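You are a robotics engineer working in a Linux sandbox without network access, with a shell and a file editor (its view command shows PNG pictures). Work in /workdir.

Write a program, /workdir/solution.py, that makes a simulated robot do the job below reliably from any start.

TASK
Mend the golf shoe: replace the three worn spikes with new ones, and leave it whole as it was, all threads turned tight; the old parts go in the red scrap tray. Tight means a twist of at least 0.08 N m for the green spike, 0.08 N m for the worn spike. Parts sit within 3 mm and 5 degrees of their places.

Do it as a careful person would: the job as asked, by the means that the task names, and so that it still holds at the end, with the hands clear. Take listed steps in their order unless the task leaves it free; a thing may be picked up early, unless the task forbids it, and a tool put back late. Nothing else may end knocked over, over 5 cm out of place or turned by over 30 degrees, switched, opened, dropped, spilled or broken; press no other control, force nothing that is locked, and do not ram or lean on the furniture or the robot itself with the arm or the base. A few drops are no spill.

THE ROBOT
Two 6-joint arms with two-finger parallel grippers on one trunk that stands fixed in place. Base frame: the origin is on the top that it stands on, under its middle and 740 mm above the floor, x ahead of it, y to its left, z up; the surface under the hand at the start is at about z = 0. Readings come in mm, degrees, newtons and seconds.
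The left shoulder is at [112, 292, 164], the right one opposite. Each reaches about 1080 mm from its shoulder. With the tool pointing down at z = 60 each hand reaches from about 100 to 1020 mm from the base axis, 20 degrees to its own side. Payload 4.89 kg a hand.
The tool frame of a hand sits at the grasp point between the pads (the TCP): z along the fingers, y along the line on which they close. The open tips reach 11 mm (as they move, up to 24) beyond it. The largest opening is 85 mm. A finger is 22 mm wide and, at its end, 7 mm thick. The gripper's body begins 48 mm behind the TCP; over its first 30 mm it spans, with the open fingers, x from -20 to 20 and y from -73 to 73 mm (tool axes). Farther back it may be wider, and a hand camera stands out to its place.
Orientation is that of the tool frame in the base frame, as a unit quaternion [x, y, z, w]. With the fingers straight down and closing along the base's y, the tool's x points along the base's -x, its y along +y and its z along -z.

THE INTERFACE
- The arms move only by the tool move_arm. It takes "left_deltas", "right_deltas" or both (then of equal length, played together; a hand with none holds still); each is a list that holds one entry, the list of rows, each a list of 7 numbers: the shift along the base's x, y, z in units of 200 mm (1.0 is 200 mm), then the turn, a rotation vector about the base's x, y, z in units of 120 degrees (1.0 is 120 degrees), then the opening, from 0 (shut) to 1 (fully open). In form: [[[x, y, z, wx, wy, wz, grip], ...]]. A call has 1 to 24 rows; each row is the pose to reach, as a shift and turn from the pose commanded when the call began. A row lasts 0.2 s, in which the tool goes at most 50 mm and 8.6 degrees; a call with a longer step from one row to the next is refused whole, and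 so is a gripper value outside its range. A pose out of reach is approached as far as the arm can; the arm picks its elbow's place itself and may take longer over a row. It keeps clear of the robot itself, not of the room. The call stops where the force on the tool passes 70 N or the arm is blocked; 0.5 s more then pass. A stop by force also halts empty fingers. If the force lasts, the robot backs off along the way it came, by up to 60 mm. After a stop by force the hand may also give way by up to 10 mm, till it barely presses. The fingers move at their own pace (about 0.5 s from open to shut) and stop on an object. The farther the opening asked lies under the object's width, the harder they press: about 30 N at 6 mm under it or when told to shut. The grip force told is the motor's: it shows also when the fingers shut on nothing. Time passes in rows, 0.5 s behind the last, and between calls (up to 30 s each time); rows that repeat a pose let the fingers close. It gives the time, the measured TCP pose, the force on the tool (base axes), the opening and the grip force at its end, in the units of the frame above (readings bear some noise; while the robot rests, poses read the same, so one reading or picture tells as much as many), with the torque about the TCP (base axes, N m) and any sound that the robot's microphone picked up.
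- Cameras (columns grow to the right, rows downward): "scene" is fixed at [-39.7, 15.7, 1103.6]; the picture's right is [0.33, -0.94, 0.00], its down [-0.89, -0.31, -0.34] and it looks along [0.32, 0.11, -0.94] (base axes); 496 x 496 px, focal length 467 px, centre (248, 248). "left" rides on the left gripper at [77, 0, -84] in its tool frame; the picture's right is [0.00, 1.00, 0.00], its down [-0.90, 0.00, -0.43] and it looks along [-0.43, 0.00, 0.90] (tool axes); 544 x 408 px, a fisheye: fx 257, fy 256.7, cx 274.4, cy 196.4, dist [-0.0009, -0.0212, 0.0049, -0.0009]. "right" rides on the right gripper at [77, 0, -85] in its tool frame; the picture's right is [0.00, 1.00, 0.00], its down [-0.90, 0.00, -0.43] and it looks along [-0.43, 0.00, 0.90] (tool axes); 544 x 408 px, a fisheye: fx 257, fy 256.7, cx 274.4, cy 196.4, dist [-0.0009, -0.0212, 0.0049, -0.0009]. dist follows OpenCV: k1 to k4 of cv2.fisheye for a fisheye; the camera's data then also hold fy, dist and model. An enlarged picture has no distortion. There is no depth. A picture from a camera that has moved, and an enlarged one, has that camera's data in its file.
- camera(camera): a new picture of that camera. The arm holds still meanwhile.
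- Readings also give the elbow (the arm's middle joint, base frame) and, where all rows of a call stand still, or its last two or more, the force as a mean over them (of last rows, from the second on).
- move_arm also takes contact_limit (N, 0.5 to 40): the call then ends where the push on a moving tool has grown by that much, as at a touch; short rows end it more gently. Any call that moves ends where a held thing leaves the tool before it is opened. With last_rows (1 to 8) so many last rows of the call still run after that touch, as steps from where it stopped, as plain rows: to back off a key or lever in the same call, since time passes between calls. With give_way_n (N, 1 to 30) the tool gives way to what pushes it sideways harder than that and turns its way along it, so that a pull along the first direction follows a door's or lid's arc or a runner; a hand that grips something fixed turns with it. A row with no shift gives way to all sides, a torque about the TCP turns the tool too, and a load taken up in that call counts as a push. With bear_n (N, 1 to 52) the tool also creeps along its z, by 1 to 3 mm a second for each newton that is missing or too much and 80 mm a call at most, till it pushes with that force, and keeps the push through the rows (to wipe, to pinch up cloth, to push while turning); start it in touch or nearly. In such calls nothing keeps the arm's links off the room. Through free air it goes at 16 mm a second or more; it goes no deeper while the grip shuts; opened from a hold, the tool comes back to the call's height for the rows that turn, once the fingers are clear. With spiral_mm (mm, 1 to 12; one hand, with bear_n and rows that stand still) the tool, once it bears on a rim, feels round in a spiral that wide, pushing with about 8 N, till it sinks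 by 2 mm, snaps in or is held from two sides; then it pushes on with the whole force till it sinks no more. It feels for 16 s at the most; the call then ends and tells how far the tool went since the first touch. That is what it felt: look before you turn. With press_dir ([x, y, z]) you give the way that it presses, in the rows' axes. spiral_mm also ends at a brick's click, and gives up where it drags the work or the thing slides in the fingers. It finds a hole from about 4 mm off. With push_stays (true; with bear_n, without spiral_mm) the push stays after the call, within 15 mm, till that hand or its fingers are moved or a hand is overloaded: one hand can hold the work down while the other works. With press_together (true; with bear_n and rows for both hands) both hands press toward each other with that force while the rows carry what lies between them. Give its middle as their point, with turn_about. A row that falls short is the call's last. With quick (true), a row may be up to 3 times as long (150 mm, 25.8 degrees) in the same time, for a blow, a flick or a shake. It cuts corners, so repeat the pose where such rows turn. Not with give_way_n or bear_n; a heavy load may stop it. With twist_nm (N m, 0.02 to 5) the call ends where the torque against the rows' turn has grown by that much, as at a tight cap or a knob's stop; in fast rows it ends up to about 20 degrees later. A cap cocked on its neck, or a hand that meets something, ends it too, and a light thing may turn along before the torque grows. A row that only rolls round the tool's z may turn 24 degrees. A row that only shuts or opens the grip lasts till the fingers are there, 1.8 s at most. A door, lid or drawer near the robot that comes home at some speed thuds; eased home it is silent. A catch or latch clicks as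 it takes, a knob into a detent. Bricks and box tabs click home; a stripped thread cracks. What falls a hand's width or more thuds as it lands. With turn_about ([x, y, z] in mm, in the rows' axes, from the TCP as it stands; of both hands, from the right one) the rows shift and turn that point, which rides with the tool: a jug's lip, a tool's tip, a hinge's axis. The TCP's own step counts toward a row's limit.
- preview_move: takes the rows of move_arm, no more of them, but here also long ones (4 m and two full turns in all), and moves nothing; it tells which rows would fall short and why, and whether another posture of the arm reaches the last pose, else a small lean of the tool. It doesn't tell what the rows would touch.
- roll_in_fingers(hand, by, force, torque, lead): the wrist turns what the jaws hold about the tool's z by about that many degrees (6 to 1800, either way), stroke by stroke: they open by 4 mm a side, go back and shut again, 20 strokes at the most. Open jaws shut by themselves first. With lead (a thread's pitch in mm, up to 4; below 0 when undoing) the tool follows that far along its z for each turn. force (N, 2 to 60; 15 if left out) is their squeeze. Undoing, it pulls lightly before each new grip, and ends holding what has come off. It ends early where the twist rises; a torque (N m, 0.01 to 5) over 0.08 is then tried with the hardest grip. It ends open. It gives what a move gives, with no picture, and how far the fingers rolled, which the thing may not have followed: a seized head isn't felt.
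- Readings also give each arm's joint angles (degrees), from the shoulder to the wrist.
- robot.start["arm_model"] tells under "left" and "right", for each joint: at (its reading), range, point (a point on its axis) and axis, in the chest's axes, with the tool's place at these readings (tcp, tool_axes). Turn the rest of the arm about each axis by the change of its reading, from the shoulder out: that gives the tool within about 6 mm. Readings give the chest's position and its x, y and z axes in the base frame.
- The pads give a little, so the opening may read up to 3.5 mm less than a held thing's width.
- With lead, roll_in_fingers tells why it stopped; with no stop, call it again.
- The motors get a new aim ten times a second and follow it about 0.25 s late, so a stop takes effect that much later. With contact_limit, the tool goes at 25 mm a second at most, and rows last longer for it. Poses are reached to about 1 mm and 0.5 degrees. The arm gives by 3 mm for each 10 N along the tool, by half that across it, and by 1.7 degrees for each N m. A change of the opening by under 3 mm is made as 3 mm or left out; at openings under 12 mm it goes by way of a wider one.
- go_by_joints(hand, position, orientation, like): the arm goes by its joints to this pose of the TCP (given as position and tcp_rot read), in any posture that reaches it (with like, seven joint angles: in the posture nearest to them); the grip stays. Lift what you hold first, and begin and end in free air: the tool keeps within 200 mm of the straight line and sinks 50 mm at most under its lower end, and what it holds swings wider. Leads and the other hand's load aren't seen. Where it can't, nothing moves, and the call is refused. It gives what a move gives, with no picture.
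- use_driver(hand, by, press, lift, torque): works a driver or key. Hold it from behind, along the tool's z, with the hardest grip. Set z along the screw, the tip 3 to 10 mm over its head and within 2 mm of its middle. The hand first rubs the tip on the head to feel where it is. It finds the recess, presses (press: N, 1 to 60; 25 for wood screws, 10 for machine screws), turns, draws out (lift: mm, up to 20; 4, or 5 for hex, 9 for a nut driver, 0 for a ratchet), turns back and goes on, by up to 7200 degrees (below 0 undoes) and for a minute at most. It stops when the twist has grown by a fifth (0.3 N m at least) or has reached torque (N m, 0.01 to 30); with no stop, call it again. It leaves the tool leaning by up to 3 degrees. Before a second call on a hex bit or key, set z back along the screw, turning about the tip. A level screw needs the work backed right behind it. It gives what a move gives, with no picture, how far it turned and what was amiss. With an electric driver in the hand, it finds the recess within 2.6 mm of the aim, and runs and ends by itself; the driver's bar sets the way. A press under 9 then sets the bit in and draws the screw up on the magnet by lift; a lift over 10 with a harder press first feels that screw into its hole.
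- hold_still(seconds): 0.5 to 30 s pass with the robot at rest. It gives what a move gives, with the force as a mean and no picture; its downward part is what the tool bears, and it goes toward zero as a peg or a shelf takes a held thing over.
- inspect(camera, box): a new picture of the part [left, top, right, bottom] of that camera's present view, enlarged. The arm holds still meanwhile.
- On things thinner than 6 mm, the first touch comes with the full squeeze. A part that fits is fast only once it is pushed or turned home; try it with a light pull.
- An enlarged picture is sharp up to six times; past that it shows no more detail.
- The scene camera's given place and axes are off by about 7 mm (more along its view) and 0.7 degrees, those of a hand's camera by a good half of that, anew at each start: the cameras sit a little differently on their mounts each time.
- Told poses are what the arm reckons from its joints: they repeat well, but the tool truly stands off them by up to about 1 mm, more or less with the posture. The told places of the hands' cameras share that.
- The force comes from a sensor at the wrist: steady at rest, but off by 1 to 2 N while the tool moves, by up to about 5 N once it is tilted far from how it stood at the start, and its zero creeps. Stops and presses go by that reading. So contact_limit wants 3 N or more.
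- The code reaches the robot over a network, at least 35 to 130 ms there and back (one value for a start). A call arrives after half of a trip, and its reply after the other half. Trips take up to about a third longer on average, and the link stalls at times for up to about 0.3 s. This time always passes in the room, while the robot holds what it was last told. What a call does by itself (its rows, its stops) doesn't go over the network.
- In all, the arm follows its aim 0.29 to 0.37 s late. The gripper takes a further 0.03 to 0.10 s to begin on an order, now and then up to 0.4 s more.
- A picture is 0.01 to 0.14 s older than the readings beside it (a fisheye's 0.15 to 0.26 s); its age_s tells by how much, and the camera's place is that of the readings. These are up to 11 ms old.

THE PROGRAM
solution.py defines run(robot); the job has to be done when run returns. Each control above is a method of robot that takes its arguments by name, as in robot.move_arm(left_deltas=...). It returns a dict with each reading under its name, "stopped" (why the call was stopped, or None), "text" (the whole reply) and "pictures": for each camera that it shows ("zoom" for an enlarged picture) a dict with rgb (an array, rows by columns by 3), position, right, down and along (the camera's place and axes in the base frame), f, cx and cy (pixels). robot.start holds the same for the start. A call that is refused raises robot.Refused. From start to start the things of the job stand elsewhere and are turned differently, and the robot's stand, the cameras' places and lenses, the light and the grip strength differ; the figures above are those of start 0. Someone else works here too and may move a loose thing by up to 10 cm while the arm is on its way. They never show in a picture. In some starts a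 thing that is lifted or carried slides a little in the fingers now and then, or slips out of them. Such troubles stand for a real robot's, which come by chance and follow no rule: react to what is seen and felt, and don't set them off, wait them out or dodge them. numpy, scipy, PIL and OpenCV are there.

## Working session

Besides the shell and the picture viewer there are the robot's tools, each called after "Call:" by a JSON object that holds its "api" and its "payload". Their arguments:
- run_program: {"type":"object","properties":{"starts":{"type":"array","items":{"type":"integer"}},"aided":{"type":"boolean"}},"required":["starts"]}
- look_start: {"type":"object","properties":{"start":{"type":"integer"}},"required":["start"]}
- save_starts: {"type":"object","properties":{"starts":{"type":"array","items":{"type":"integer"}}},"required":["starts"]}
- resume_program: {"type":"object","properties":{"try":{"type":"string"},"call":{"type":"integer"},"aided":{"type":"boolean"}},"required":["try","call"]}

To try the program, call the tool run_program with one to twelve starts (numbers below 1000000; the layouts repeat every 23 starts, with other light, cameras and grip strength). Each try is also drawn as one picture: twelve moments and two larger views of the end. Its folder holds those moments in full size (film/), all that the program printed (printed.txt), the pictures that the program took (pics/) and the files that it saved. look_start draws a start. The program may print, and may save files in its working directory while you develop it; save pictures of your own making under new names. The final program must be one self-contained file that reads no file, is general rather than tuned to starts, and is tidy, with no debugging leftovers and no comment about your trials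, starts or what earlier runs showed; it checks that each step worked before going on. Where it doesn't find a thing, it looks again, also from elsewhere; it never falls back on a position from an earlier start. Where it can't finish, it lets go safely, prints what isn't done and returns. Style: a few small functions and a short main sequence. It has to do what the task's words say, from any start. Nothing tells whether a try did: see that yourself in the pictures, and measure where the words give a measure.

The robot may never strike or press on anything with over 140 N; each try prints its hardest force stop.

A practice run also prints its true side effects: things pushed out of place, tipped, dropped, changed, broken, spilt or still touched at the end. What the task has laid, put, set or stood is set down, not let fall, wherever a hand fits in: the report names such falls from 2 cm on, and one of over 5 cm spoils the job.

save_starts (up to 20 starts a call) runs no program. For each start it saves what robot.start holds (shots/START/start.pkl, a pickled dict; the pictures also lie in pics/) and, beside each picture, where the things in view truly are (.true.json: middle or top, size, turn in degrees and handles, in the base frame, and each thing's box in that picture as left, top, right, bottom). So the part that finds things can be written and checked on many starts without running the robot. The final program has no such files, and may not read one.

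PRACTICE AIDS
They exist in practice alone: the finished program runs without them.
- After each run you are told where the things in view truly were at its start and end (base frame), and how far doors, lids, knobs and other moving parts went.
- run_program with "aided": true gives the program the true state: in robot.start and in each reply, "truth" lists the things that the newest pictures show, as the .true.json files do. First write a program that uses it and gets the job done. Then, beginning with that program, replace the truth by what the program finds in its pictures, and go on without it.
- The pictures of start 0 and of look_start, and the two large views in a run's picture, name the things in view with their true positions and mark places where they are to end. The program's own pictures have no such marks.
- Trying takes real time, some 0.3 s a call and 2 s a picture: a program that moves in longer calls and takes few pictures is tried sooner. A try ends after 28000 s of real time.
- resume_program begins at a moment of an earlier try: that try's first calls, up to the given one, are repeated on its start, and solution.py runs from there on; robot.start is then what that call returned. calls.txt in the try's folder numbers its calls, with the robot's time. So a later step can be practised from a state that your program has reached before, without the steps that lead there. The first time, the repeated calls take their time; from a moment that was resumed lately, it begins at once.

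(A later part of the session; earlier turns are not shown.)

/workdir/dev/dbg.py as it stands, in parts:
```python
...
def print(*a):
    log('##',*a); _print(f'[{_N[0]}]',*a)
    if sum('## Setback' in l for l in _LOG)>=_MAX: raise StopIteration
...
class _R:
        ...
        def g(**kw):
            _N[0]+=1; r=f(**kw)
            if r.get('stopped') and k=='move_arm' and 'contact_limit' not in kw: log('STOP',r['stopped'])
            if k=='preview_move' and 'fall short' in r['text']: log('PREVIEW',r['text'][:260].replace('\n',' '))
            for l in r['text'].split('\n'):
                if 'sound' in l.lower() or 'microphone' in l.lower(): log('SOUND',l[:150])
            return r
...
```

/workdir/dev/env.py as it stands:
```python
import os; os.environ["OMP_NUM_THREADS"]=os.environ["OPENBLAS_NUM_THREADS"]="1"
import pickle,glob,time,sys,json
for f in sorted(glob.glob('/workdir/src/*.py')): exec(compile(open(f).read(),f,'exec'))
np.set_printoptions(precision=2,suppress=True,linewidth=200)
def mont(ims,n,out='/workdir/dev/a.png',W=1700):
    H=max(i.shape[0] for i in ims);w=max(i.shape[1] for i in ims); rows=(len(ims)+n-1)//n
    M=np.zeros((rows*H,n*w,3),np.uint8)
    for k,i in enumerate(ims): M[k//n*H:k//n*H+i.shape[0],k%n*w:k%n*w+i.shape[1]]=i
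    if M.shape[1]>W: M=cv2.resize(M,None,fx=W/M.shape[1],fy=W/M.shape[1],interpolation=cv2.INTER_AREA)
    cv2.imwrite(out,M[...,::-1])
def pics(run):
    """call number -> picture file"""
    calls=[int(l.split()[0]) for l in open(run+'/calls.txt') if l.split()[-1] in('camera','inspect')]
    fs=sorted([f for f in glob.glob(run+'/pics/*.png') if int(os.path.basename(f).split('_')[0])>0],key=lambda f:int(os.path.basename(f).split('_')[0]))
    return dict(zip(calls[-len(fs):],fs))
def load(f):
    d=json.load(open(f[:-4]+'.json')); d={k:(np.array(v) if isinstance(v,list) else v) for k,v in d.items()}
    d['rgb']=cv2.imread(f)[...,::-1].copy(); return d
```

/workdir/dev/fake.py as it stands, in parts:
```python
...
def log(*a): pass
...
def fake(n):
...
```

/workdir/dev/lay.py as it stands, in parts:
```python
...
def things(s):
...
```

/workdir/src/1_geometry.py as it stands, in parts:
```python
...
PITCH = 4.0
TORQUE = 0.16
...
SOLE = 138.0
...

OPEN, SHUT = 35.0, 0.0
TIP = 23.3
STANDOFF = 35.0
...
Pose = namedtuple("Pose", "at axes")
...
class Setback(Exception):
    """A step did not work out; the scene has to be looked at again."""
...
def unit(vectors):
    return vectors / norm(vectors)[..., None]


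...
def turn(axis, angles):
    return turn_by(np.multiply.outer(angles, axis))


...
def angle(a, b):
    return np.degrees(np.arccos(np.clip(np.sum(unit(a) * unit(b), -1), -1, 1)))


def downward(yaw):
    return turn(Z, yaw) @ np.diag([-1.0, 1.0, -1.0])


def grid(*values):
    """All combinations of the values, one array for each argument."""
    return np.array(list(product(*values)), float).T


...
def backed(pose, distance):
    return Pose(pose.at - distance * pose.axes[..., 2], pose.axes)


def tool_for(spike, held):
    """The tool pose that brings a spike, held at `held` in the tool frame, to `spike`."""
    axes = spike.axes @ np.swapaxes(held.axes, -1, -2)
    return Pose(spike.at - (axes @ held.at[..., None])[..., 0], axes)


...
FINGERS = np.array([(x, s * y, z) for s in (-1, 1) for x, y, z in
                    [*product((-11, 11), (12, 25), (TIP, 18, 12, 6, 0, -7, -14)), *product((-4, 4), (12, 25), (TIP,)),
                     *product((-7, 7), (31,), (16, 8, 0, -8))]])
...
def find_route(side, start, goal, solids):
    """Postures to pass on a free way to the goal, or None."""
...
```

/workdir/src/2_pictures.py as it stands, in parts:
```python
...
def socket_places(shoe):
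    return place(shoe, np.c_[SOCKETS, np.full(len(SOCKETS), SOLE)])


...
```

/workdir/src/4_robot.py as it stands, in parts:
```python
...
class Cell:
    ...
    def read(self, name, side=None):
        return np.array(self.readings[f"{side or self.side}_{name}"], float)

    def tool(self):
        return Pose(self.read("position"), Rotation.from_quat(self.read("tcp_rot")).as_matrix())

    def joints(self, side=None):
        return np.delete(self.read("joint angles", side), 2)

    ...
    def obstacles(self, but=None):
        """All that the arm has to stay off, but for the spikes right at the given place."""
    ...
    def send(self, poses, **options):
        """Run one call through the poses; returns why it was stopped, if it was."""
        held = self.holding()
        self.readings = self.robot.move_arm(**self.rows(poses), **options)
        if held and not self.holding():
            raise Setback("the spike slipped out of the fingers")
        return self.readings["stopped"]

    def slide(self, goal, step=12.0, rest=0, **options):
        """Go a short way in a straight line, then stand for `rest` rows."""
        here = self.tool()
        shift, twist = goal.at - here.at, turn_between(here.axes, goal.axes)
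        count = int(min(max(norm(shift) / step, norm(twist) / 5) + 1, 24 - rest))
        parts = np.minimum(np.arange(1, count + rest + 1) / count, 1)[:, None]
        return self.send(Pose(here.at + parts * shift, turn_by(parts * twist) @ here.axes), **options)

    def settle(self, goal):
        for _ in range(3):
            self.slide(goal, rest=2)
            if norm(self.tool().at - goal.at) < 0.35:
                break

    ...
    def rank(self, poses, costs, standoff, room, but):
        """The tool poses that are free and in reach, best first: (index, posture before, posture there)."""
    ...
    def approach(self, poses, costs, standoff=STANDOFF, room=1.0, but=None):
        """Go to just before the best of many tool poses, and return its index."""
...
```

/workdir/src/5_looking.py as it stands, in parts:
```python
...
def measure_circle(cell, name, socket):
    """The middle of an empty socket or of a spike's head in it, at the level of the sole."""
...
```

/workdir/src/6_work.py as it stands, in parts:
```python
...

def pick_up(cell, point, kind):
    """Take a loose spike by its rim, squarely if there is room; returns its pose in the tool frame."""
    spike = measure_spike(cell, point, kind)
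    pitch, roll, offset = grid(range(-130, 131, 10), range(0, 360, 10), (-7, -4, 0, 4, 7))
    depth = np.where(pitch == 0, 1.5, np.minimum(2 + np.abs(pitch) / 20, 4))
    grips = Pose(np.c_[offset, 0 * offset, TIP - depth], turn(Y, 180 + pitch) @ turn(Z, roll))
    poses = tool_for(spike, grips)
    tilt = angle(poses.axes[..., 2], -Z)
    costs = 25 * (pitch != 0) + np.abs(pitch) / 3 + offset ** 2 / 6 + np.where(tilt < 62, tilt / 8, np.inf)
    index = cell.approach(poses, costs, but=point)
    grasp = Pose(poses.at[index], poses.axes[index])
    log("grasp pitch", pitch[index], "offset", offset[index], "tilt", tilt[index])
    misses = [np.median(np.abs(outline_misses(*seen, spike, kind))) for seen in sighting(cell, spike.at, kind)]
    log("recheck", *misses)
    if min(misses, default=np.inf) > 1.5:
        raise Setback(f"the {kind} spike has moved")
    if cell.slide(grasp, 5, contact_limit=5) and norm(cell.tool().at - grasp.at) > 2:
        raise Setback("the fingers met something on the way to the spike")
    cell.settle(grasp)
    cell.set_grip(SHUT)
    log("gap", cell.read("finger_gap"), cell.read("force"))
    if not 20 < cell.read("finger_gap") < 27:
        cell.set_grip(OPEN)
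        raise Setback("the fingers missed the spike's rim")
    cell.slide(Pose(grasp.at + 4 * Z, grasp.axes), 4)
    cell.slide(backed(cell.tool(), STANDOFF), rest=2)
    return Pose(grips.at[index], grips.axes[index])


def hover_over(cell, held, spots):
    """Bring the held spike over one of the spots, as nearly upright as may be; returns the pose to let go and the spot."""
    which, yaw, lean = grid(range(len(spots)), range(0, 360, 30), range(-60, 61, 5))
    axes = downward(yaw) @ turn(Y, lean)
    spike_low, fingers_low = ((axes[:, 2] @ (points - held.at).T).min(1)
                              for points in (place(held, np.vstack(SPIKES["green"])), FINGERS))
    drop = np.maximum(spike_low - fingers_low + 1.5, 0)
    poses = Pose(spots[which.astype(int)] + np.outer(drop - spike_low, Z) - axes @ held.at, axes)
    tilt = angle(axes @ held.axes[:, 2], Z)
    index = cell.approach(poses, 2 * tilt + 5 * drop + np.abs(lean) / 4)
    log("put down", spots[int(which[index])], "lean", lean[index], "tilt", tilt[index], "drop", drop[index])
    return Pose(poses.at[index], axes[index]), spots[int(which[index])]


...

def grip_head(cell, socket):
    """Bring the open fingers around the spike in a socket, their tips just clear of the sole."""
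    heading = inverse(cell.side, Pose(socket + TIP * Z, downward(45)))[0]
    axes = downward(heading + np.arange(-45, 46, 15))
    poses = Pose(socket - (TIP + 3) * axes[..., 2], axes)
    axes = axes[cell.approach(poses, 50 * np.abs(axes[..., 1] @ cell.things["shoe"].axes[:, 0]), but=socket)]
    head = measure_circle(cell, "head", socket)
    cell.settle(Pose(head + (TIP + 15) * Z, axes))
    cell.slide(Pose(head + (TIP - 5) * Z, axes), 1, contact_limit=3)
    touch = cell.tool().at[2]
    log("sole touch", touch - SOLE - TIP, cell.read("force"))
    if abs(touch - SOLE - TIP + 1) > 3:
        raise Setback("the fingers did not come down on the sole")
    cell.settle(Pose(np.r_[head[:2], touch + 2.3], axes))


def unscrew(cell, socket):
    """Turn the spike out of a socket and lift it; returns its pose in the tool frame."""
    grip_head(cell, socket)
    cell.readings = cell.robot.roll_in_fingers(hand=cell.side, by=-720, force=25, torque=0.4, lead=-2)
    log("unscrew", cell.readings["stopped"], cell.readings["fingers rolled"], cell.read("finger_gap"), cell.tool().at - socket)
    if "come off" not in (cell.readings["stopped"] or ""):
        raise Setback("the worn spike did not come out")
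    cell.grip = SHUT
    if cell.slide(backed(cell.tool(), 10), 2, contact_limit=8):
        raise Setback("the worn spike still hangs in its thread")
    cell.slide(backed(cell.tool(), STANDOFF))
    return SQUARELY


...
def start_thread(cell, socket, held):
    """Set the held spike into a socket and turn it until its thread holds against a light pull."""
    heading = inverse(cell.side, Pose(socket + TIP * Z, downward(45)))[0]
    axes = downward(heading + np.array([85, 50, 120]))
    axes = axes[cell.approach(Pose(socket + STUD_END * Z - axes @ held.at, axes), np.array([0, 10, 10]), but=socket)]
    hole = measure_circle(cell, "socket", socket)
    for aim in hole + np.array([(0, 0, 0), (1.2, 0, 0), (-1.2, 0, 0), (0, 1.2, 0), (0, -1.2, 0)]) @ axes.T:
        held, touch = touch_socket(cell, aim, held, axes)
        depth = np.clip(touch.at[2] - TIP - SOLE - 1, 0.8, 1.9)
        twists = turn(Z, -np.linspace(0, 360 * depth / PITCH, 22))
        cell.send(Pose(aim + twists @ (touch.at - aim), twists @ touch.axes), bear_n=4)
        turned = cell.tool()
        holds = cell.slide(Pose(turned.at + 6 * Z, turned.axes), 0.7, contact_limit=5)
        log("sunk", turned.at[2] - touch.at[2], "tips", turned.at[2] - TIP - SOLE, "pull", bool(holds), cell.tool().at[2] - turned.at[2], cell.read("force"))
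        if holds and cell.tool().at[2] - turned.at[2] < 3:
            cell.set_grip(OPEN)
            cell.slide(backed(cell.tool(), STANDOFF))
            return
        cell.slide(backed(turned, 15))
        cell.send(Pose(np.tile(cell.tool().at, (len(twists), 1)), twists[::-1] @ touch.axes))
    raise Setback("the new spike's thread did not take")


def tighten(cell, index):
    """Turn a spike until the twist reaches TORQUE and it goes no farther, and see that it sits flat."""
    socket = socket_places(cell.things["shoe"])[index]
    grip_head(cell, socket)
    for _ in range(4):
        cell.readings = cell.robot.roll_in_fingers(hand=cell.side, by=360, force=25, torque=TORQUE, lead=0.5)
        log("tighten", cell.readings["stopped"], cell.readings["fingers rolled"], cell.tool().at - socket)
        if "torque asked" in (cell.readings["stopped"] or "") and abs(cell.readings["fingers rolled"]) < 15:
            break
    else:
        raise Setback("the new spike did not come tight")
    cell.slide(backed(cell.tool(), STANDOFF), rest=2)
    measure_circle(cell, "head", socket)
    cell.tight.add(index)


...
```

```bash
cd /workdir && python3 - <<'E'
import sys; sys.path.insert(0,'dev'); from ed import *
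sub(1,'OPEN, SHUT = 35.0','OPEN, SHUT = 32.0','product((-11, 11), (12, 25)','product((-11, 11), (12, 23.5)','product((-4, 4), (12, 25)','product((-4, 4), (12, 23.5)','(31,)','(29.5,)')
sub(6,'''def pick_up(cell, point, kind):''','''def grips_for(spike):
    """Ways to hold a spike by its rim, as its poses in the tool frame, and how awkward each is."""
    pitch, roll, offset = grid(range(-170, 181, 10), range(0, 360, 10), (-7, -4, 0, 4, 7))
    depth = np.where(pitch == 0, 1.5, np.minimum(2 + np.abs(pitch) / 20, 4))
    grips = Pose(np.c_[offset, 0 * offset, TIP - depth], turn(Y, 180 + pitch) @ turn(Z, roll))
    tilt = angle(tool_for(spike, grips).axes[..., 2], -Z)
    return grips, (25 * (pitch != 0) + 60 * (np.abs(pitch) > 130) + np.abs(pitch) / 3 + offset ** 2 / 6
                   + np.where(tilt < 62, tilt / 8, np.inf))


def pick_up(cell, point, kind):''','''    pitch, roll, offset = grid(range(-130, 131, 10), range(0, 360, 10), (-7, -4, 0, 4, 7))
    depth = np.where(pitch == 0, 1.5, np.minimum(2 + np.abs(pitch) / 20, 4))
    grips = Pose(np.c_[offset, 0 * offset, TIP - depth], turn(Y, 180 + pitch) @ turn(Z, roll))
    poses = tool_for(spike, grips)
    tilt = angle(poses.axes[..., 2], -Z)
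    costs = 25 * (pitch != 0) + np.abs(pitch) / 3 + offset ** 2 / 6 + np.where(tilt < 62, tilt / 8, np.inf)
''','''    grips, costs = grips_for(spike)
    poses = tool_for(spike, grips)
''','''log("grasp pitch", pitch[index], "offset", offset[index], "tilt", tilt[index])''','''log("grasp pitch", angle(grips.axes[index, :, 2], -Z), "offset", grips.at[index, 0], "tilt", angle(grasp.axes[:, 2], -Z))''',
'cell.approach(poses, 2 * tilt + 5','cell.approach(poses, 2 * np.where(tilt < 73, tilt, 330 - tilt) + 5',
'np.array([85, 50, 120])','np.array([120, 90, 150])','0.8, 1.9)','0.8, 2.7)',
'''        twists = turn(Z, -np.linspace(0, 360 * depth / PITCH, 22))
        cell.send(Pose(aim + twists @ (touch.at - aim), twists @ touch.axes), bear_n=4)
''','''        cell.swing(touch, aim, -360 * depth / PITCH, bear_n=4)
''','''        cell.send(Pose(np.tile(cell.tool().at, (len(twists), 1)), twists[::-1] @ touch.axes))
''','''        cell.swing(cell.tool(), aim, 360 * depth / PITCH)
''')
sub(4,'''    def settle(self, goal):''','''    def swing(self, start, centre, by, **options):
        """Turn the tool from a pose about the upright through a centre."""
        for twists in np.array_split(turn(Z, np.linspace(0, by, 36)), 2):
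            if self.send(Pose(centre + twists @ (start.at - centre), twists @ start.axes), **options):
                break

    def settle(self, goal):''')
fn(6,'grip_head','''
def grip_head(cell, socket, twist):
    """Bring the open fingers around the spike in a socket, twisted from the shoe's length, and just clear of the sole."""
    axes = cell.things["shoe"].axes @ downward(twist + np.array([0, 180]))
    axes = axes[cell.approach(Pose(socket - (TIP + 3) * axes[..., 2], axes), np.array([0, 50]), but=socket)]
    head = measure_circle(cell, "head", socket)
    cell.settle(Pose(head + (TIP + 15) * Z, axes))
    cell.slide(Pose(head + (TIP - 5) * Z, axes), 1, contact_limit=3)
    touch = cell.tool().at[2]
    log("sole touch", touch - SOLE - TIP, cell.read("force"))
    if abs(touch - SOLE - TIP + 0.7) > 3:
        raise Setback("the fingers did not come down on the sole")
    cell.settle(Pose(np.r_[head[:2], touch + 2], axes))
''')
sub(6,'''    grip_head(cell, socket)
    cell.readings = cell.robot.roll_in_fingers(hand=cell.side, by=-720''','''    grip_head(cell, socket, -45)
    cell.readings = cell.robot.roll_in_fingers(hand=cell.side, by=-720''','cell.read("finger_gap"), cell.tool().at - socket)','cell.read("finger_gap"), cell.read("finger_force"), cell.tool().at - socket, cell.joints()[[0, 5]])')
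fn(6,'tighten','''
def tighten(cell, index):
    """Turn a spike until the twist reaches TORQUE with the fingers clear of its neighbours, and see that it sits flat."""
    socket = socket_places(cell.things["shoe"])[index]
    for _ in range(4):
        grip_head(cell, socket, 30)
        reply = cell.readings = cell.robot.roll_in_fingers(hand=cell.side, by=360, force=25, torque=TORQUE, lead=0.5)
        log("tighten", reply["stopped"], reply["fingers rolled"], cell.tool().at - socket, cell.joints()[[0, 5]], cell.read("force"))
        cell.slide(backed(cell.tool(), STANDOFF), rest=2)
        if "torque asked" in (reply["stopped"] or "") and abs(reply["fingers rolled"]) < 15:
            measure_circle(cell, "head", socket)
            cell.tight.add(index)
            return
    raise Setback("the new spike did not come tight")
''')
E
cat > dev/t9.py <<'E'
exec(open('/workdir/dev/fake.py').read())
AX={(224,218):(0,55,None),(307,231):(1,-.06,0),(292,370):(.18,.98,0),(300,290):(-.24,-.77,.59),(170,477):(.2,.82,.54)}
rng=np.random.default_rng(1)
def test(c,p,ax):
    sp=Pose(p,Rotation.align_vectors(unit(np.array(ax,float)),Z)[0].as_matrix()); g,co=grips_for(sp); po=tool_for(sp,g)
    R=c.rank(po,co,35,1,p)
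    for i,b,t in R[:4]:
        if find_route('right',c.joints(),b,c.obstacles(p)): return f"{angle(g.axes[i,:,2],-Z):.0f}/{len(R)}"
    return f'NONE{len(R)}'
for n in range(23):
    c=fake(n); out=[]
    for t in c.T:
        if t['name']=='green spike' and t['centre'][2]<50:
            p=np.array(t['centre']); k=(int(p[0]),int(p[1]))
            if k==(224,218): continue
            ax=AX.get(k,(0,0.001,-1) if t['tilt']==180 else (0,0,1)); p[2]-=1*(t['tilt'] in(0,180))
            r=test(c,p,ax)
            if not r.startswith('0/') or int(r.split('/')[1])<100: out.append(f'{k}:{r}')
    if out: print(n,*out)
E
time python3 dev/t9.py
```

```text
1 (206, 169):30/37
2 (331, 487):10/144 (148, 309):10/60
3 (321, 167):0/35
4 (381, 465):10/168 (251, 302):10/14
5 (94, 179):20/53
6 (307, 231):80/19 (122, 301):10/77 (292, 370):80/42
7 (416, 331):130/314 (300, 290):60/4
8 (384, 449):10/210 (125, 185):10/89
9 (140, 191):20/41
10 (249, 160):30/29
11 (144, 99):10/18
12 (287, 222):20/23
14 (124, 200):30/16
15 (170, 477):NONE0 (297, 228):30/7 (157, 161):30/14
17 (393, 433):10/266 (323, 296):130/105
18 (80, 115):30/20
19 (163, 349):30/24
20 (312, 132):30/45 (152, 269):0/69
21 (290, 511):10/82
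22 (142, 300):0/68 (351, 457):10/95
real	0m37.766s
user	0m33.731s
sys	0m3.553s
```

```bash
cd /workdir && ls && wc -l src/*.py && cat src/1_geometry.py src/2_pictures.py
```

```text
dev
pics
runs
shots
solution.py
src
start0
  249 src/1_geometry.py
  213 src/2_pictures.py
   86 src/3_spikes.py
  146 src/4_robot.py
  168 src/5_looking.py
  243 src/6_work.py
 1105 total
"""Mend the golf shoe: worn spikes out and into the scrap tray, new ones in and tight.

Lengths are in mm and angles in degrees, in the base frame unless said otherwise.
One arm works at a time while the other is parked. Every round begins with a look at
the shoe and does the next thing that is missing, so a mishap only costs a round.
"""
from collections import namedtuple
from itertools import permutations, product

import cv2
import numpy as np
from scipy.ndimage import map_coordinates
from scipy.optimize import least_squares
from scipy.sparse.csgraph import dijkstra
from scipy.spatial.transform import Rotation

X, Y, Z = np.eye(3)

# A spike's frame is in the middle of its disc, with z from the stud to the prongs.
STUD_END = 7.0
PITCH = 4.0
TORQUE = 0.16
# The shoe's frame is on the table under the toe's socket, with y toward the toe.
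SOLE = 138.0
SEATED = SOLE + 2.0
SOCKETS = np.array([(0, 0), (31, -50), (-26, -50), (30, -100), (-21, -100), (27, -222), (-13, -222)], float)

OPEN, SHUT = 32.0, 0.0
TIP = 23.3
STANDOFF = 35.0
MIRROR = {"right": 1.0, "left": -1.0}
PARKED = {"right": (-5, -30, 110, 80, 90, 0), "left": (90, -35, 88, 53, 90, 0)}
RAISED = {"right": (30, -5, 85, 80, 90, 0), "left": (0, -30, 88, 58, 90, 0)}
JOINT_RANGE = np.array([(-165, 165), (-90, 105), (14, 160), (-60, 265), (22, 158), (-172, 172)])

Pose = namedtuple("Pose", "at axes")
Solid = namedtuple("Solid", "at axes half radius")
HERE = Pose(np.zeros(3), np.eye(3))


class Setback(Exception):
    """A step did not work out; the scene has to be looked at again."""


# ---------------------------------------------------------------- geometry

def norm(vectors):
    return np.linalg.norm(vectors, axis=-1)


def unit(vectors):
    return vectors / norm(vectors)[..., None]


def turn_by(vector):
    return Rotation.from_rotvec(vector, degrees=True).as_matrix()


def turn(axis, angles):
    return turn_by(np.multiply.outer(angles, axis))


def turn_between(start, end):
    return Rotation.from_matrix(end @ np.swapaxes(start, -1, -2)).as_rotvec(degrees=True)


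def angle(a, b):
    return np.degrees(np.arccos(np.clip(np.sum(unit(a) * unit(b), -1), -1, 1)))


def downward(yaw):
    return turn(Z, yaw) @ np.diag([-1.0, 1.0, -1.0])


def grid(*values):
    """All combinations of the values, one array for each argument."""
    return np.array(list(product(*values)), float).T


def place(pose, points):
    """Points of a frame (or of many frames) in the frame above."""
    return pose.at[..., None, :] + np.asarray(points, float) @ np.swapaxes(pose.axes, -1, -2)


def backed(pose, distance):
    return Pose(pose.at - distance * pose.axes[..., 2], pose.axes)


def tool_for(spike, held):
    """The tool pose that brings a spike, held at `held` in the tool frame, to `spike`."""
    axes = spike.axes @ np.swapaxes(held.axes, -1, -2)
    return Pose(spike.at - (axes @ held.at[..., None])[..., 0], axes)


def block(at, half, radius=0.0, axes=np.eye(3)):
    """A box whose outline in x and y is widened by the radius."""
    return Solid(np.array(at, float), axes, np.array(half, float), radius)


def rod(start, end, radius):
    start, end = np.array(start, float), np.array(end, float)
    axes = Rotation.align_vectors(end - start, Z)[0].as_matrix()
    return block((start + end) / 2, (0, 0, norm(end - start) / 2 + radius), radius, axes)


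def distance_to(solids, points):
    nearest = np.full(np.shape(points)[:-1], np.inf)
    for solid in solids:
        x, y, z = np.moveaxis(np.abs((points - solid.at) @ solid.axes) - solid.half, -1, 0)
        nearest = np.minimum(nearest, corner_distance(corner_distance(x, y) - solid.radius, z))
    return nearest


def corner_distance(a, b):
    return np.sqrt(np.maximum(a, 0) ** 2 + np.maximum(b, 0) ** 2) + np.minimum(np.maximum(a, b), 0)


def cone(start, start_radius, end, end_radius):
    ring = turn(Z, np.arange(0, 360, 15)) @ X
    return np.vstack([start + start_radius * ring, end + end_radius * ring])


SPIKES = {kind: np.array([cone(-2 * Z, 12, 2 * Z, 12), cone(-STUD_END * Z, 3.3, -2 * Z, 3.8)]
                         + [cone((9, 0, 2), 3, *tip) @ turn(Z, a) for a in range(0, 360, 60)])
          for kind, tip in (("green", ((10.25, 0, 6.9), 1.4)), ("worn", ((9.7, 0, 4.8), 2.1)))}
TABLE = [block((0, 0, -50), (2000, 2000, 50))]
MAST = [block((0, 0, 50), (0, 0, 50), 55), block((-18, 0, 105), (103, 38, 25)), rod((-10, 0, 105), (-112, 0, 900), 32)]
SHAPES = {
    "unseen": [block((550, 400, 0), (220, 500, 280)), block((200, 0, 0), (120, 200, 130)),
               block((740, 0, 0), (100, 2000, 2000)), block((0, -670, 0), (2000, 100, 2000))],
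    "walls": [block((620, 0, 0), (100, 2000, 2000)), block((0, -930, 0), (2000, 100, 2000))],
    "shoe": [block((0, -17, 108), (0, 0, 30), 50), block((3, -65, 100), (0, 15, 38), 54),
             block((7, -155, 69), (0, 63, 69), 45), block((0, -178, 4), (53, 80, 4))],
    "tray": [block((0, y, 12), (76, 5, 14)) for y in (-51, 51)] + [block((x, 0, 12), (5, 56, 14)) for x in (-71, 71)],
    "holder": [block((0, 0, 9), (80, 35, 9), 1)],
    "leaflet": [block((-22, 0, 132), (8, 218, 158), axes=turn(Y, 30)), block((20, 0, 70), (85, 218, 70))],
}


# ---------------------------------------------------------------- the arm's shape

FINGERS = np.array([(x, s * y, z) for s in (-1, 1) for x, y, z in
                    [*product((-11, 11), (12, 23.5), (TIP, 18, 12, 6, 0, -7, -14)), *product((-4, 4), (12, 23.5), (TIP,)),
                     *product((-7, 7), (29.5,), (16, 8, 0, -8))]])
HAND_BALLS = np.array([(x, s * y, z, r) for s in (-1, 1) for x, y, z, r in
                       [(0, 28, -22, 17), (0, 40, -28, 17), (0, 46, -48, 20), (0, 54, -72, 20), (0, 22, -45, 22),
                        (0, 20, -75, 25), (-48, 9, -93, 12), (-48, 9, -114, 12)]]
                      + [(0, 0, -125, 43), (0, 0, -160, 41), (0, 0, -200, 43), (80, 0, -100, 26), (50, 0, -115, 12)], float)
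LINK_RADII = (63, 65, 55, 62, 45, 50, 50)
LINK_BALLS = [(link, (i + 1) / count) for link, count in enumerate((0, 1, 8, 2, 8, 2, 2)) for i in range(count)]


def arm_plane(side, heading):
    """The arm's base, and the level directions along and across its plane."""
    y = MIRROR[side] * Y
    cos, sin = np.cos(heading), np.sin(heading)
    return 60 * X - 420 * y, cos * X + sin * y, cos * y - sin * X


def forward(side, joints):
    """The ends of the links and the tool's pose at these joint angles."""
    heading, lift, elbow, wrist, lean, roll = np.moveaxis(np.radians(joints), -1, 0)[..., None]
    base, out, across = arm_plane(side, heading)
    upper, fore, up, ahead = (np.sin(a) * out + np.cos(a) * Z for a in
                              (lift, lift + elbow, lift + elbow - wrist, lift + elbow - wrist + np.pi / 2))
    links = [0 * out, 0 * out + 164 * Z, 138 * across, 425 * upper, -131 * across, 392 * fore, 127 * across, 100 * ahead]
    ends = base + np.cumsum(np.stack(links, -2), -2)
    z = np.cos(lean) * across - np.sin(lean) * up
    x = np.sin(roll) * (np.sin(lean) * across + np.cos(lean) * up) - np.cos(roll) * ahead
    return ends, Pose(ends[..., -1, :] + 242 * z, np.stack([x, np.cross(z, x), z], -1))


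def inverse(side, pose):
    """Joint angles for tool poses, elbow up; NaN where there are none."""
    x, z = pose.axes[..., 0], pose.axes[..., 2]
    centre = pose.at - 242 * z - 164 * Z - arm_plane(side, 0.0)[0]
    reach = norm(centre[..., :2])
    with np.errstate(invalid="ignore"):
        heading = np.arctan2(MIRROR[side] * centre[..., 1], centre[..., 0]) - np.arcsin(134 / reach)
        _, out, across = arm_plane(side, heading[..., None])
        lean = np.arccos(np.sum(z * across, -1))
        pitch = np.arctan2(-np.sum(z * out, -1), -z[..., 2])
        ahead = np.cos(pitch)[..., None] * out - np.sin(pitch)[..., None] * Z
        centre = centre - 100 * ahead
        far, high = np.sum(centre * out, -1), centre[..., 2]
        elbow = np.arccos((far ** 2 + high ** 2 - 425 ** 2 - 392 ** 2) / (2 * 425 * 392))
        lift = np.arctan2(far, high) - np.arctan2(392 * np.sin(elbow), 425 + 392 * np.cos(elbow))
        roll = np.arctan2(np.sum(x * across, -1), -np.sum(x * ahead, -1) * np.sin(lean))
    joints = np.degrees(np.stack([heading, lift, elbow, lift + elbow - pitch, lean, roll], -1))
    fits = (reach > 180) & np.all((joints > JOINT_RANGE[:, 0]) & (joints < JOINT_RANGE[:, 1]), -1)
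    return np.where(fits[..., None], joints, np.nan)


def arm_solids(side, joints):
    ends, tool = forward(side, joints)
    hand = block(backed(tool, 70).at, (0, 0, 105), 115, tool.axes)
    foot = block(ends[0], (0, 0, 50), 82)
    return [rod(a, b, r + 10) for a, b, r in zip(ends, [*ends[1:], hand.at], (*LINK_RADII, 45))] + [hand, foot]


def clearance(side, joints, solids):
    """Free space around the fingers and around the rest of the arm, for many postures."""
    ends, tool = forward(side, joints)
    links = np.stack([ends[:, i] + part * (ends[:, i + 1] - ends[:, i]) for i, part in LINK_BALLS], 1)
    balls = np.concatenate([links, place(tool, HAND_BALLS[:, :3])], 1)
    radii = np.array([LINK_RADII[i] for i, _ in LINK_BALLS] + list(HAND_BALLS[:, 3]))
    body = (distance_to(solids, balls) - radii).min(1)
    wrist, hand = len(LINK_BALLS) - 3, len(LINK_BALLS)
    for link, first in ((0, wrist), (1, wrist), (2, wrist), (4, hand)):
        offsets, line = balls[:, first:] - ends[:, link, None], (ends[:, link + 1] - ends[:, link])[:, None]
        part = np.clip(np.sum(offsets * line, -1) / np.sum(line * line, -1), 0, 1)
        body = np.minimum(body, (norm(offsets - part[..., None] * line) - radii[first:]).min(1) - LINK_RADII[link] - 5)
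    return distance_to(solids, place(tool, FINGERS)).min(1), body


def between(start, end):
    """Postures from one to another, in steps that each fit into a row."""
    change = np.abs(np.subtract(end, start))
    pitch = abs(np.dot(np.subtract(end, start), (0, 1, 1, -1, 0, 0)))
    rows = max((change[[0, 4, 5]].sum() + pitch) / 8, np.dot(change, (16, 16, 10, 5, 4, 0)) / 70)
    return np.linspace(start, end, int(rows) + 3)[1:]


def find_route(side, start, goal, solids):
    """Postures to pass on a free way to the goal, or None."""
    least = min(3.0, np.min(clearance(side, np.array([start, goal]), solids)) - 0.5)

    def cost(a, b):
        postures = between(a, b)
        room = np.minimum(*clearance(side, postures, solids))
        if room.min() < least or not np.allclose(inverse(side, forward(side, postures)[1]), postures, atol=1):
            return np.inf
        return 3 + len(postures) + np.sum(np.maximum(20 - room, 0) ** 2) / 5

    if cost(start, goal) < len(between(start, goal)) + 6:
        return [start, goal]
    stops = [start, goal, np.array(RAISED[side], float)]
    for end, (back, height) in product((start, goal), ((0, 230), (0, 330), (70, 0), (150, 0), (150, 260))):
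        at, axes = backed(forward(side, end)[1], back)
        stops.append(inverse(side, Pose(np.maximum(at, (-np.inf, -np.inf, height)), axes)))
    stops = [stop for stop in stops if np.isfinite(stop).all()]
    costs = [[cost(a, b) if i < j else np.inf for j, b in enumerate(stops)] for i, a in enumerate(stops)]
    following = dijkstra(np.array(costs), directed=False, indices=1, return_predecessors=True)[1]
    order = [0]
    while following[order[-1]] >= 0:
        order.append(following[order[-1]])
    return [stops[i] for i in order] if order[-1] == 1 else None


# ---------------------------------------------------------------- pictures

COMPASS = (turn(Z, np.arange(0, 360, 7.5)) @ X)[:, :2]


class View:
    """A picture with its camera; `mount` shifts and turns the camera from where it is told to be."""

    def __init__(self, picture, mount=np.zeros(6), told=None):
        self.picture, self.rgb = picture, picture["rgb"]
        told = told or Pose(np.array(picture["position"]), np.array([picture[k] for k in ("right", "down", "along")]).T)
        self.at, self.axes = told.at + told.axes @ mount[:3], told.axes @ turn_by(mount[3:])
        self.focal = np.array([picture["f"], picture.get("fy", picture["f"])])
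        self.centre = np.array([picture["cx"], picture["cy"]]) - 0.5
        self.fisheye = np.r_[picture["dist"][::-1], 1] if picture.get("model") == "fisheye" else None

    def pixels(self, points):
        local = (points - self.at) @ self.axes
        if self.fisheye is None:
            return self.centre + self.focal * local[..., :2] / np.maximum(local[..., 2:], 1e-3)
        aside = norm(local[..., :2])[..., None] + 1e-9
        off = np.arctan2(aside, local[..., 2:])
        return self.centre + self.focal * local[..., :2] / aside * off * np.polyval(self.fisheye, np.minimum(off, 1.5) ** 2)

    def rays(self, pixels):
        flat = (pixels - self.centre) / self.focal
        off = bent = norm(flat)[..., None] + 1e-9
        depth = np.ones_like(bent)
        if self.fisheye is not None:
            for _ in range(6):
                off = bent / np.polyval(self.fisheye, off ** 2)
            depth = bent / np.tan(off)
        return unit(np.concatenate([flat, depth], -1) @ self.axes.T)

    def on_level(self, pixels, height):
        rays = self.rays(pixels)
        return self.at + rays * (height - self.at[2]) / np.minimum(rays[..., 2:], -1e-3)

    def usable(self):
        """Where the picture shows the room rather than the hand or the lens's rim."""
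        rows, columns = np.indices(self.rgb.shape[:2])
        if self.fisheye is None:
            return rows >= 0
        x, y = np.abs(columns - self.centre[0]) / self.focal[0], (rows - self.centre[1]) / self.focal[1]
        return (np.hypot(x, y) < 1.0) & (y < 0.08 + 0.6 * np.maximum(x - 0.3, 0))

    def sample(self, measure, points):
        """A measure of the picture's colour at the points; NaN where they aren't seen."""
        image = np.where(self.usable(), measure(self.rgb), np.nan)
        return map_coordinates(image, np.moveaxis(self.pixels(points), -1, 0)[::-1], order=1, cval=np.nan)


def channels(rgb):
    return np.moveaxis(cv2.GaussianBlur(rgb.astype(np.float32), (0, 0), 0.7), -1, 0)


def is_green(rgb):
    red, green, blue = channels(rgb)
    return (2 * green - red - blue > 0.2 * (red + green + blue) + 4) & (green > red) & (blue < 0.7 * green)


def greyness(rgb):
    """High on a worn spike, as against the wood, the tray and new spikes."""
    red, green, blue = np.log(channels(rgb) + 8)
    return np.where(redness(rgb) > 0.15, -1, blue - np.maximum(red, green))


def redness(rgb):
    red, green, blue = np.log(channels(rgb) + 8)
    return np.minimum(red + blue - 2 * green, red - green)


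def brightness(rgb):
    return np.log(channels(rgb)[1] + 8)


def paleness(rgb):
    return np.log(channels(rgb)[2] + 8)


def outlines(mask):
    found = cv2.findContours(mask.astype(np.uint8), cv2.RETR_EXTERNAL, cv2.CHAIN_APPROX_NONE)[0]
    return [outline[:, 0].astype(np.float32) for outline in found if len(outline) >= 10]


def middle(outline):
    return np.array(cv2.minEnclosingCircle(outline)[0])


def round_edge(centre, radius, margin, count=24):
    """Pairs of points on either side of a circle; a negative margin puts the outer one first."""
    ring = turn(Z, np.arange(count) * 360 / count) @ X
    return np.stack([centre + (radius - margin) * ring, centre + (radius + margin) * ring], 1)


def square_edge(centre, half, margin, axes=np.eye(3)):
    """Pairs of points just inside and just outside a rectangle."""
    pairs = [[(out + part * np.cross(Z, out)) * (*half, 0) + shift * out for shift in (-margin, margin)]
             for out in (X, Y, -X, -Y) for part in np.linspace(-0.8, 0.8, 5)]
    return centre + np.array(pairs) @ axes.T


EDGES = {
    "leaflet": (paleness, 0.3, 8.0, square_edge((-21, 0, 132), (152, 210), 6, turn(Y, -60))),
    "tray": (redness, 0.3, 4.0, square_edge((0, 0, 24), (75, 55), 4)),
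    "holder": (paleness, 0.15, 3.0, np.vstack([square_edge((0, 0, 17), (80, 35), 3)]
                                              + [round_edge((x, 0, 17), 4.5, -4, 4) for x in (-50, 0, 50)])),
    "head": (brightness, 0.3, 0.5, round_edge((0, 0, SEATED + 2), 12, 0.6)),
    "socket": (brightness, 0.5, 0.5, np.vstack([round_edge((0, 0, SOLE), 7.5, 0.6), round_edge((0, 0, SOLE), 5.1, -0.6)])),
}


def on_table(x, y, yaw):
    return Pose(np.stack([x, y, 0 * x], -1), turn(Z, yaw))


def find_edges(name, views, guesses, least=0.5):
    """The pose, near one of the guesses (x, y, yaw), at which a thing's edges show best; None if they don't."""
    measure, contrast, step, pairs = EDGES[name]

    def scores(guesses):
        points = place(on_table(*guesses.T), pairs.reshape(-1, 3))
        values = np.array([view.sample(measure, points) for view in views])
        edges = np.tanh((values[..., ::2] - values[..., 1::2]) / contrast)
        return np.mean(np.nansum(edges, 0) / np.maximum(np.isfinite(edges).sum(0), 1), -1)

    if len(guesses) == 0:
        return None
    best = guesses[np.concatenate([scores(part) for part in np.array_split(guesses, len(guesses) // 5000 + 1)]).argmax()]
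    for size in (step, step / 2, step / 3):
        guesses = best + size * grid(*[range(-3, 4)] * 3).T * (1, 1, 57 / np.abs(pairs[..., :2]).max())
        found = scores(guesses)
        best = np.average(guesses, 0, np.exp(40 * found))
    global LAST; LAST = found.max()
    return on_table(*best) if found.max() > least else None


def dark_spots(view, height):
    darkness = cv2.morphologyEx(brightness(view.rgb), cv2.MORPH_BLACKHAT, np.ones((13, 13)))
    peaks = (darkness > 0.5) & (darkness == cv2.dilate(darkness, np.ones((9, 9)))) & view.usable()
    spots = view.on_level(np.argwhere(peaks)[:, ::-1], height)
    around = view.sample(brightness, spots[:, None] + round_edge(0, 8, 0, 8)[:, 0])
    return spots[around.min(1) > view.sample(brightness, spots) + 0.4]


def find_holder(views):
    holes = np.vstack([dark_spots(view, 17) for view in views])
    guesses = [(*(hole + turn(Z, yaw) @ (x, 0, 0))[:2], yaw) for hole in holes for yaw in range(0, 360, 4) for x in (0, 50)]
    return find_edges("holder", views, np.array(guesses), 0.25)


def find_tray(views):
    guesses = []
    for view in views:
        for outline in outlines((redness(view.rgb) > 0.3) & view.usable()):
            (x, y), size, _ = cv2.minAreaRect(view.on_level(outline, 20)[:, :2].astype(np.float32))
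            if 60 < max(size) < 220:
                guesses.extend((x, y, 0) + grid(range(-40, 41, 5), range(-40, 41, 5), range(0, 180, 6)).T)
    return find_edges("tray", views, np.array(guesses))


def find_leaflet(views):
    return find_edges("leaflet", views, grid(range(350, 750, 12), range(100, 650, 12), range(-28, 29, 4)).T, 0.3)


def patches(view, measure, height, least):
    """The places at a height where a patch of a spike's size stands out, each with its contrast."""
    level = np.moveaxis(np.mgrid[0:720:2, -560:720:2, height:height + 1][..., 0], 0, -1)
    image = view.sample(measure, level).astype(np.float32)
    inner, outer = (np.sort([np.roll(image, shift, (0, 1)) for shift in np.round(steps * COMPASS[::4]).astype(int)], 0)
                    for steps in (3, 9))
    contrast = cv2.GaussianBlur(np.nan_to_num(inner[5] - outer[8]) / least, (0, 0), 1.5)
    peaks = (contrast > 1) & (contrast == cv2.dilate(contrast, np.ones((15, 15)))) & (norm(level - view.at) < 650)
    return list(zip(level[peaks], contrast[peaks]))


def socket_places(shoe):
    return place(shoe, np.c_[SOCKETS, np.full(len(SOCKETS), SOLE)])


def find_shoe(view):
    """The shoe's pose from the green spikes that fit its pattern of sockets, or None."""
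    seen = []
    for outline in outlines(is_green(view.rgb) & view.usable()):
        centre, radius = cv2.minEnclosingCircle(view.on_level(outline, SEATED + 1.5)[:, :2].astype(np.float32))
        if 9 < radius < 18:
            seen.append(complex(*centre))
    seen, pattern = np.array(seen), SOCKETS @ (1, 1j)
    best, shoe = 3.0, None
    for (a, b), (c, d) in product(permutations(seen, 2), permutations(pattern, 2)):
        if abs(d - c) < 150 or abs(abs(b - a) / abs(d - c) - 1) > 0.06:
            continue
        misses = np.abs((a + (pattern - c) * (b - a) / (d - c))[:, None] - seen)
        match = misses.min(1) < 5
        score = np.sum(1 - misses.min(1)[match] / 10)
        if score > best:
            ours, theirs = pattern[match], seen[misses.argmin(1)[match]]
            yaw = np.angle(np.vdot(ours - ours.mean(), theirs - theirs.mean()))
            at = theirs.mean() - ours.mean() * np.exp(1j * yaw)
            best, shoe = score, Pose(np.array([at.real, at.imag, 0]), turn(Z, np.degrees(yaw)))
    return shoe


def socket_state(views, socket):
    """Whether a socket holds a green spike or a worn one, or is empty."""
    head = np.vstack([*round_edge(socket + 4 * Z, 6, 4, 12)])
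    sole = np.vstack([*round_edge(socket, 17, 1, 12)])
    if np.nanmean([view.sample(is_green, head) for view in views]) > 0.2:
        return "green"
    contrast = [view.sample(brightness, head) - view.sample(brightness, sole) for view in views]
    return "worn" if np.nanmedian(contrast) > 0.25 else "empty"
```

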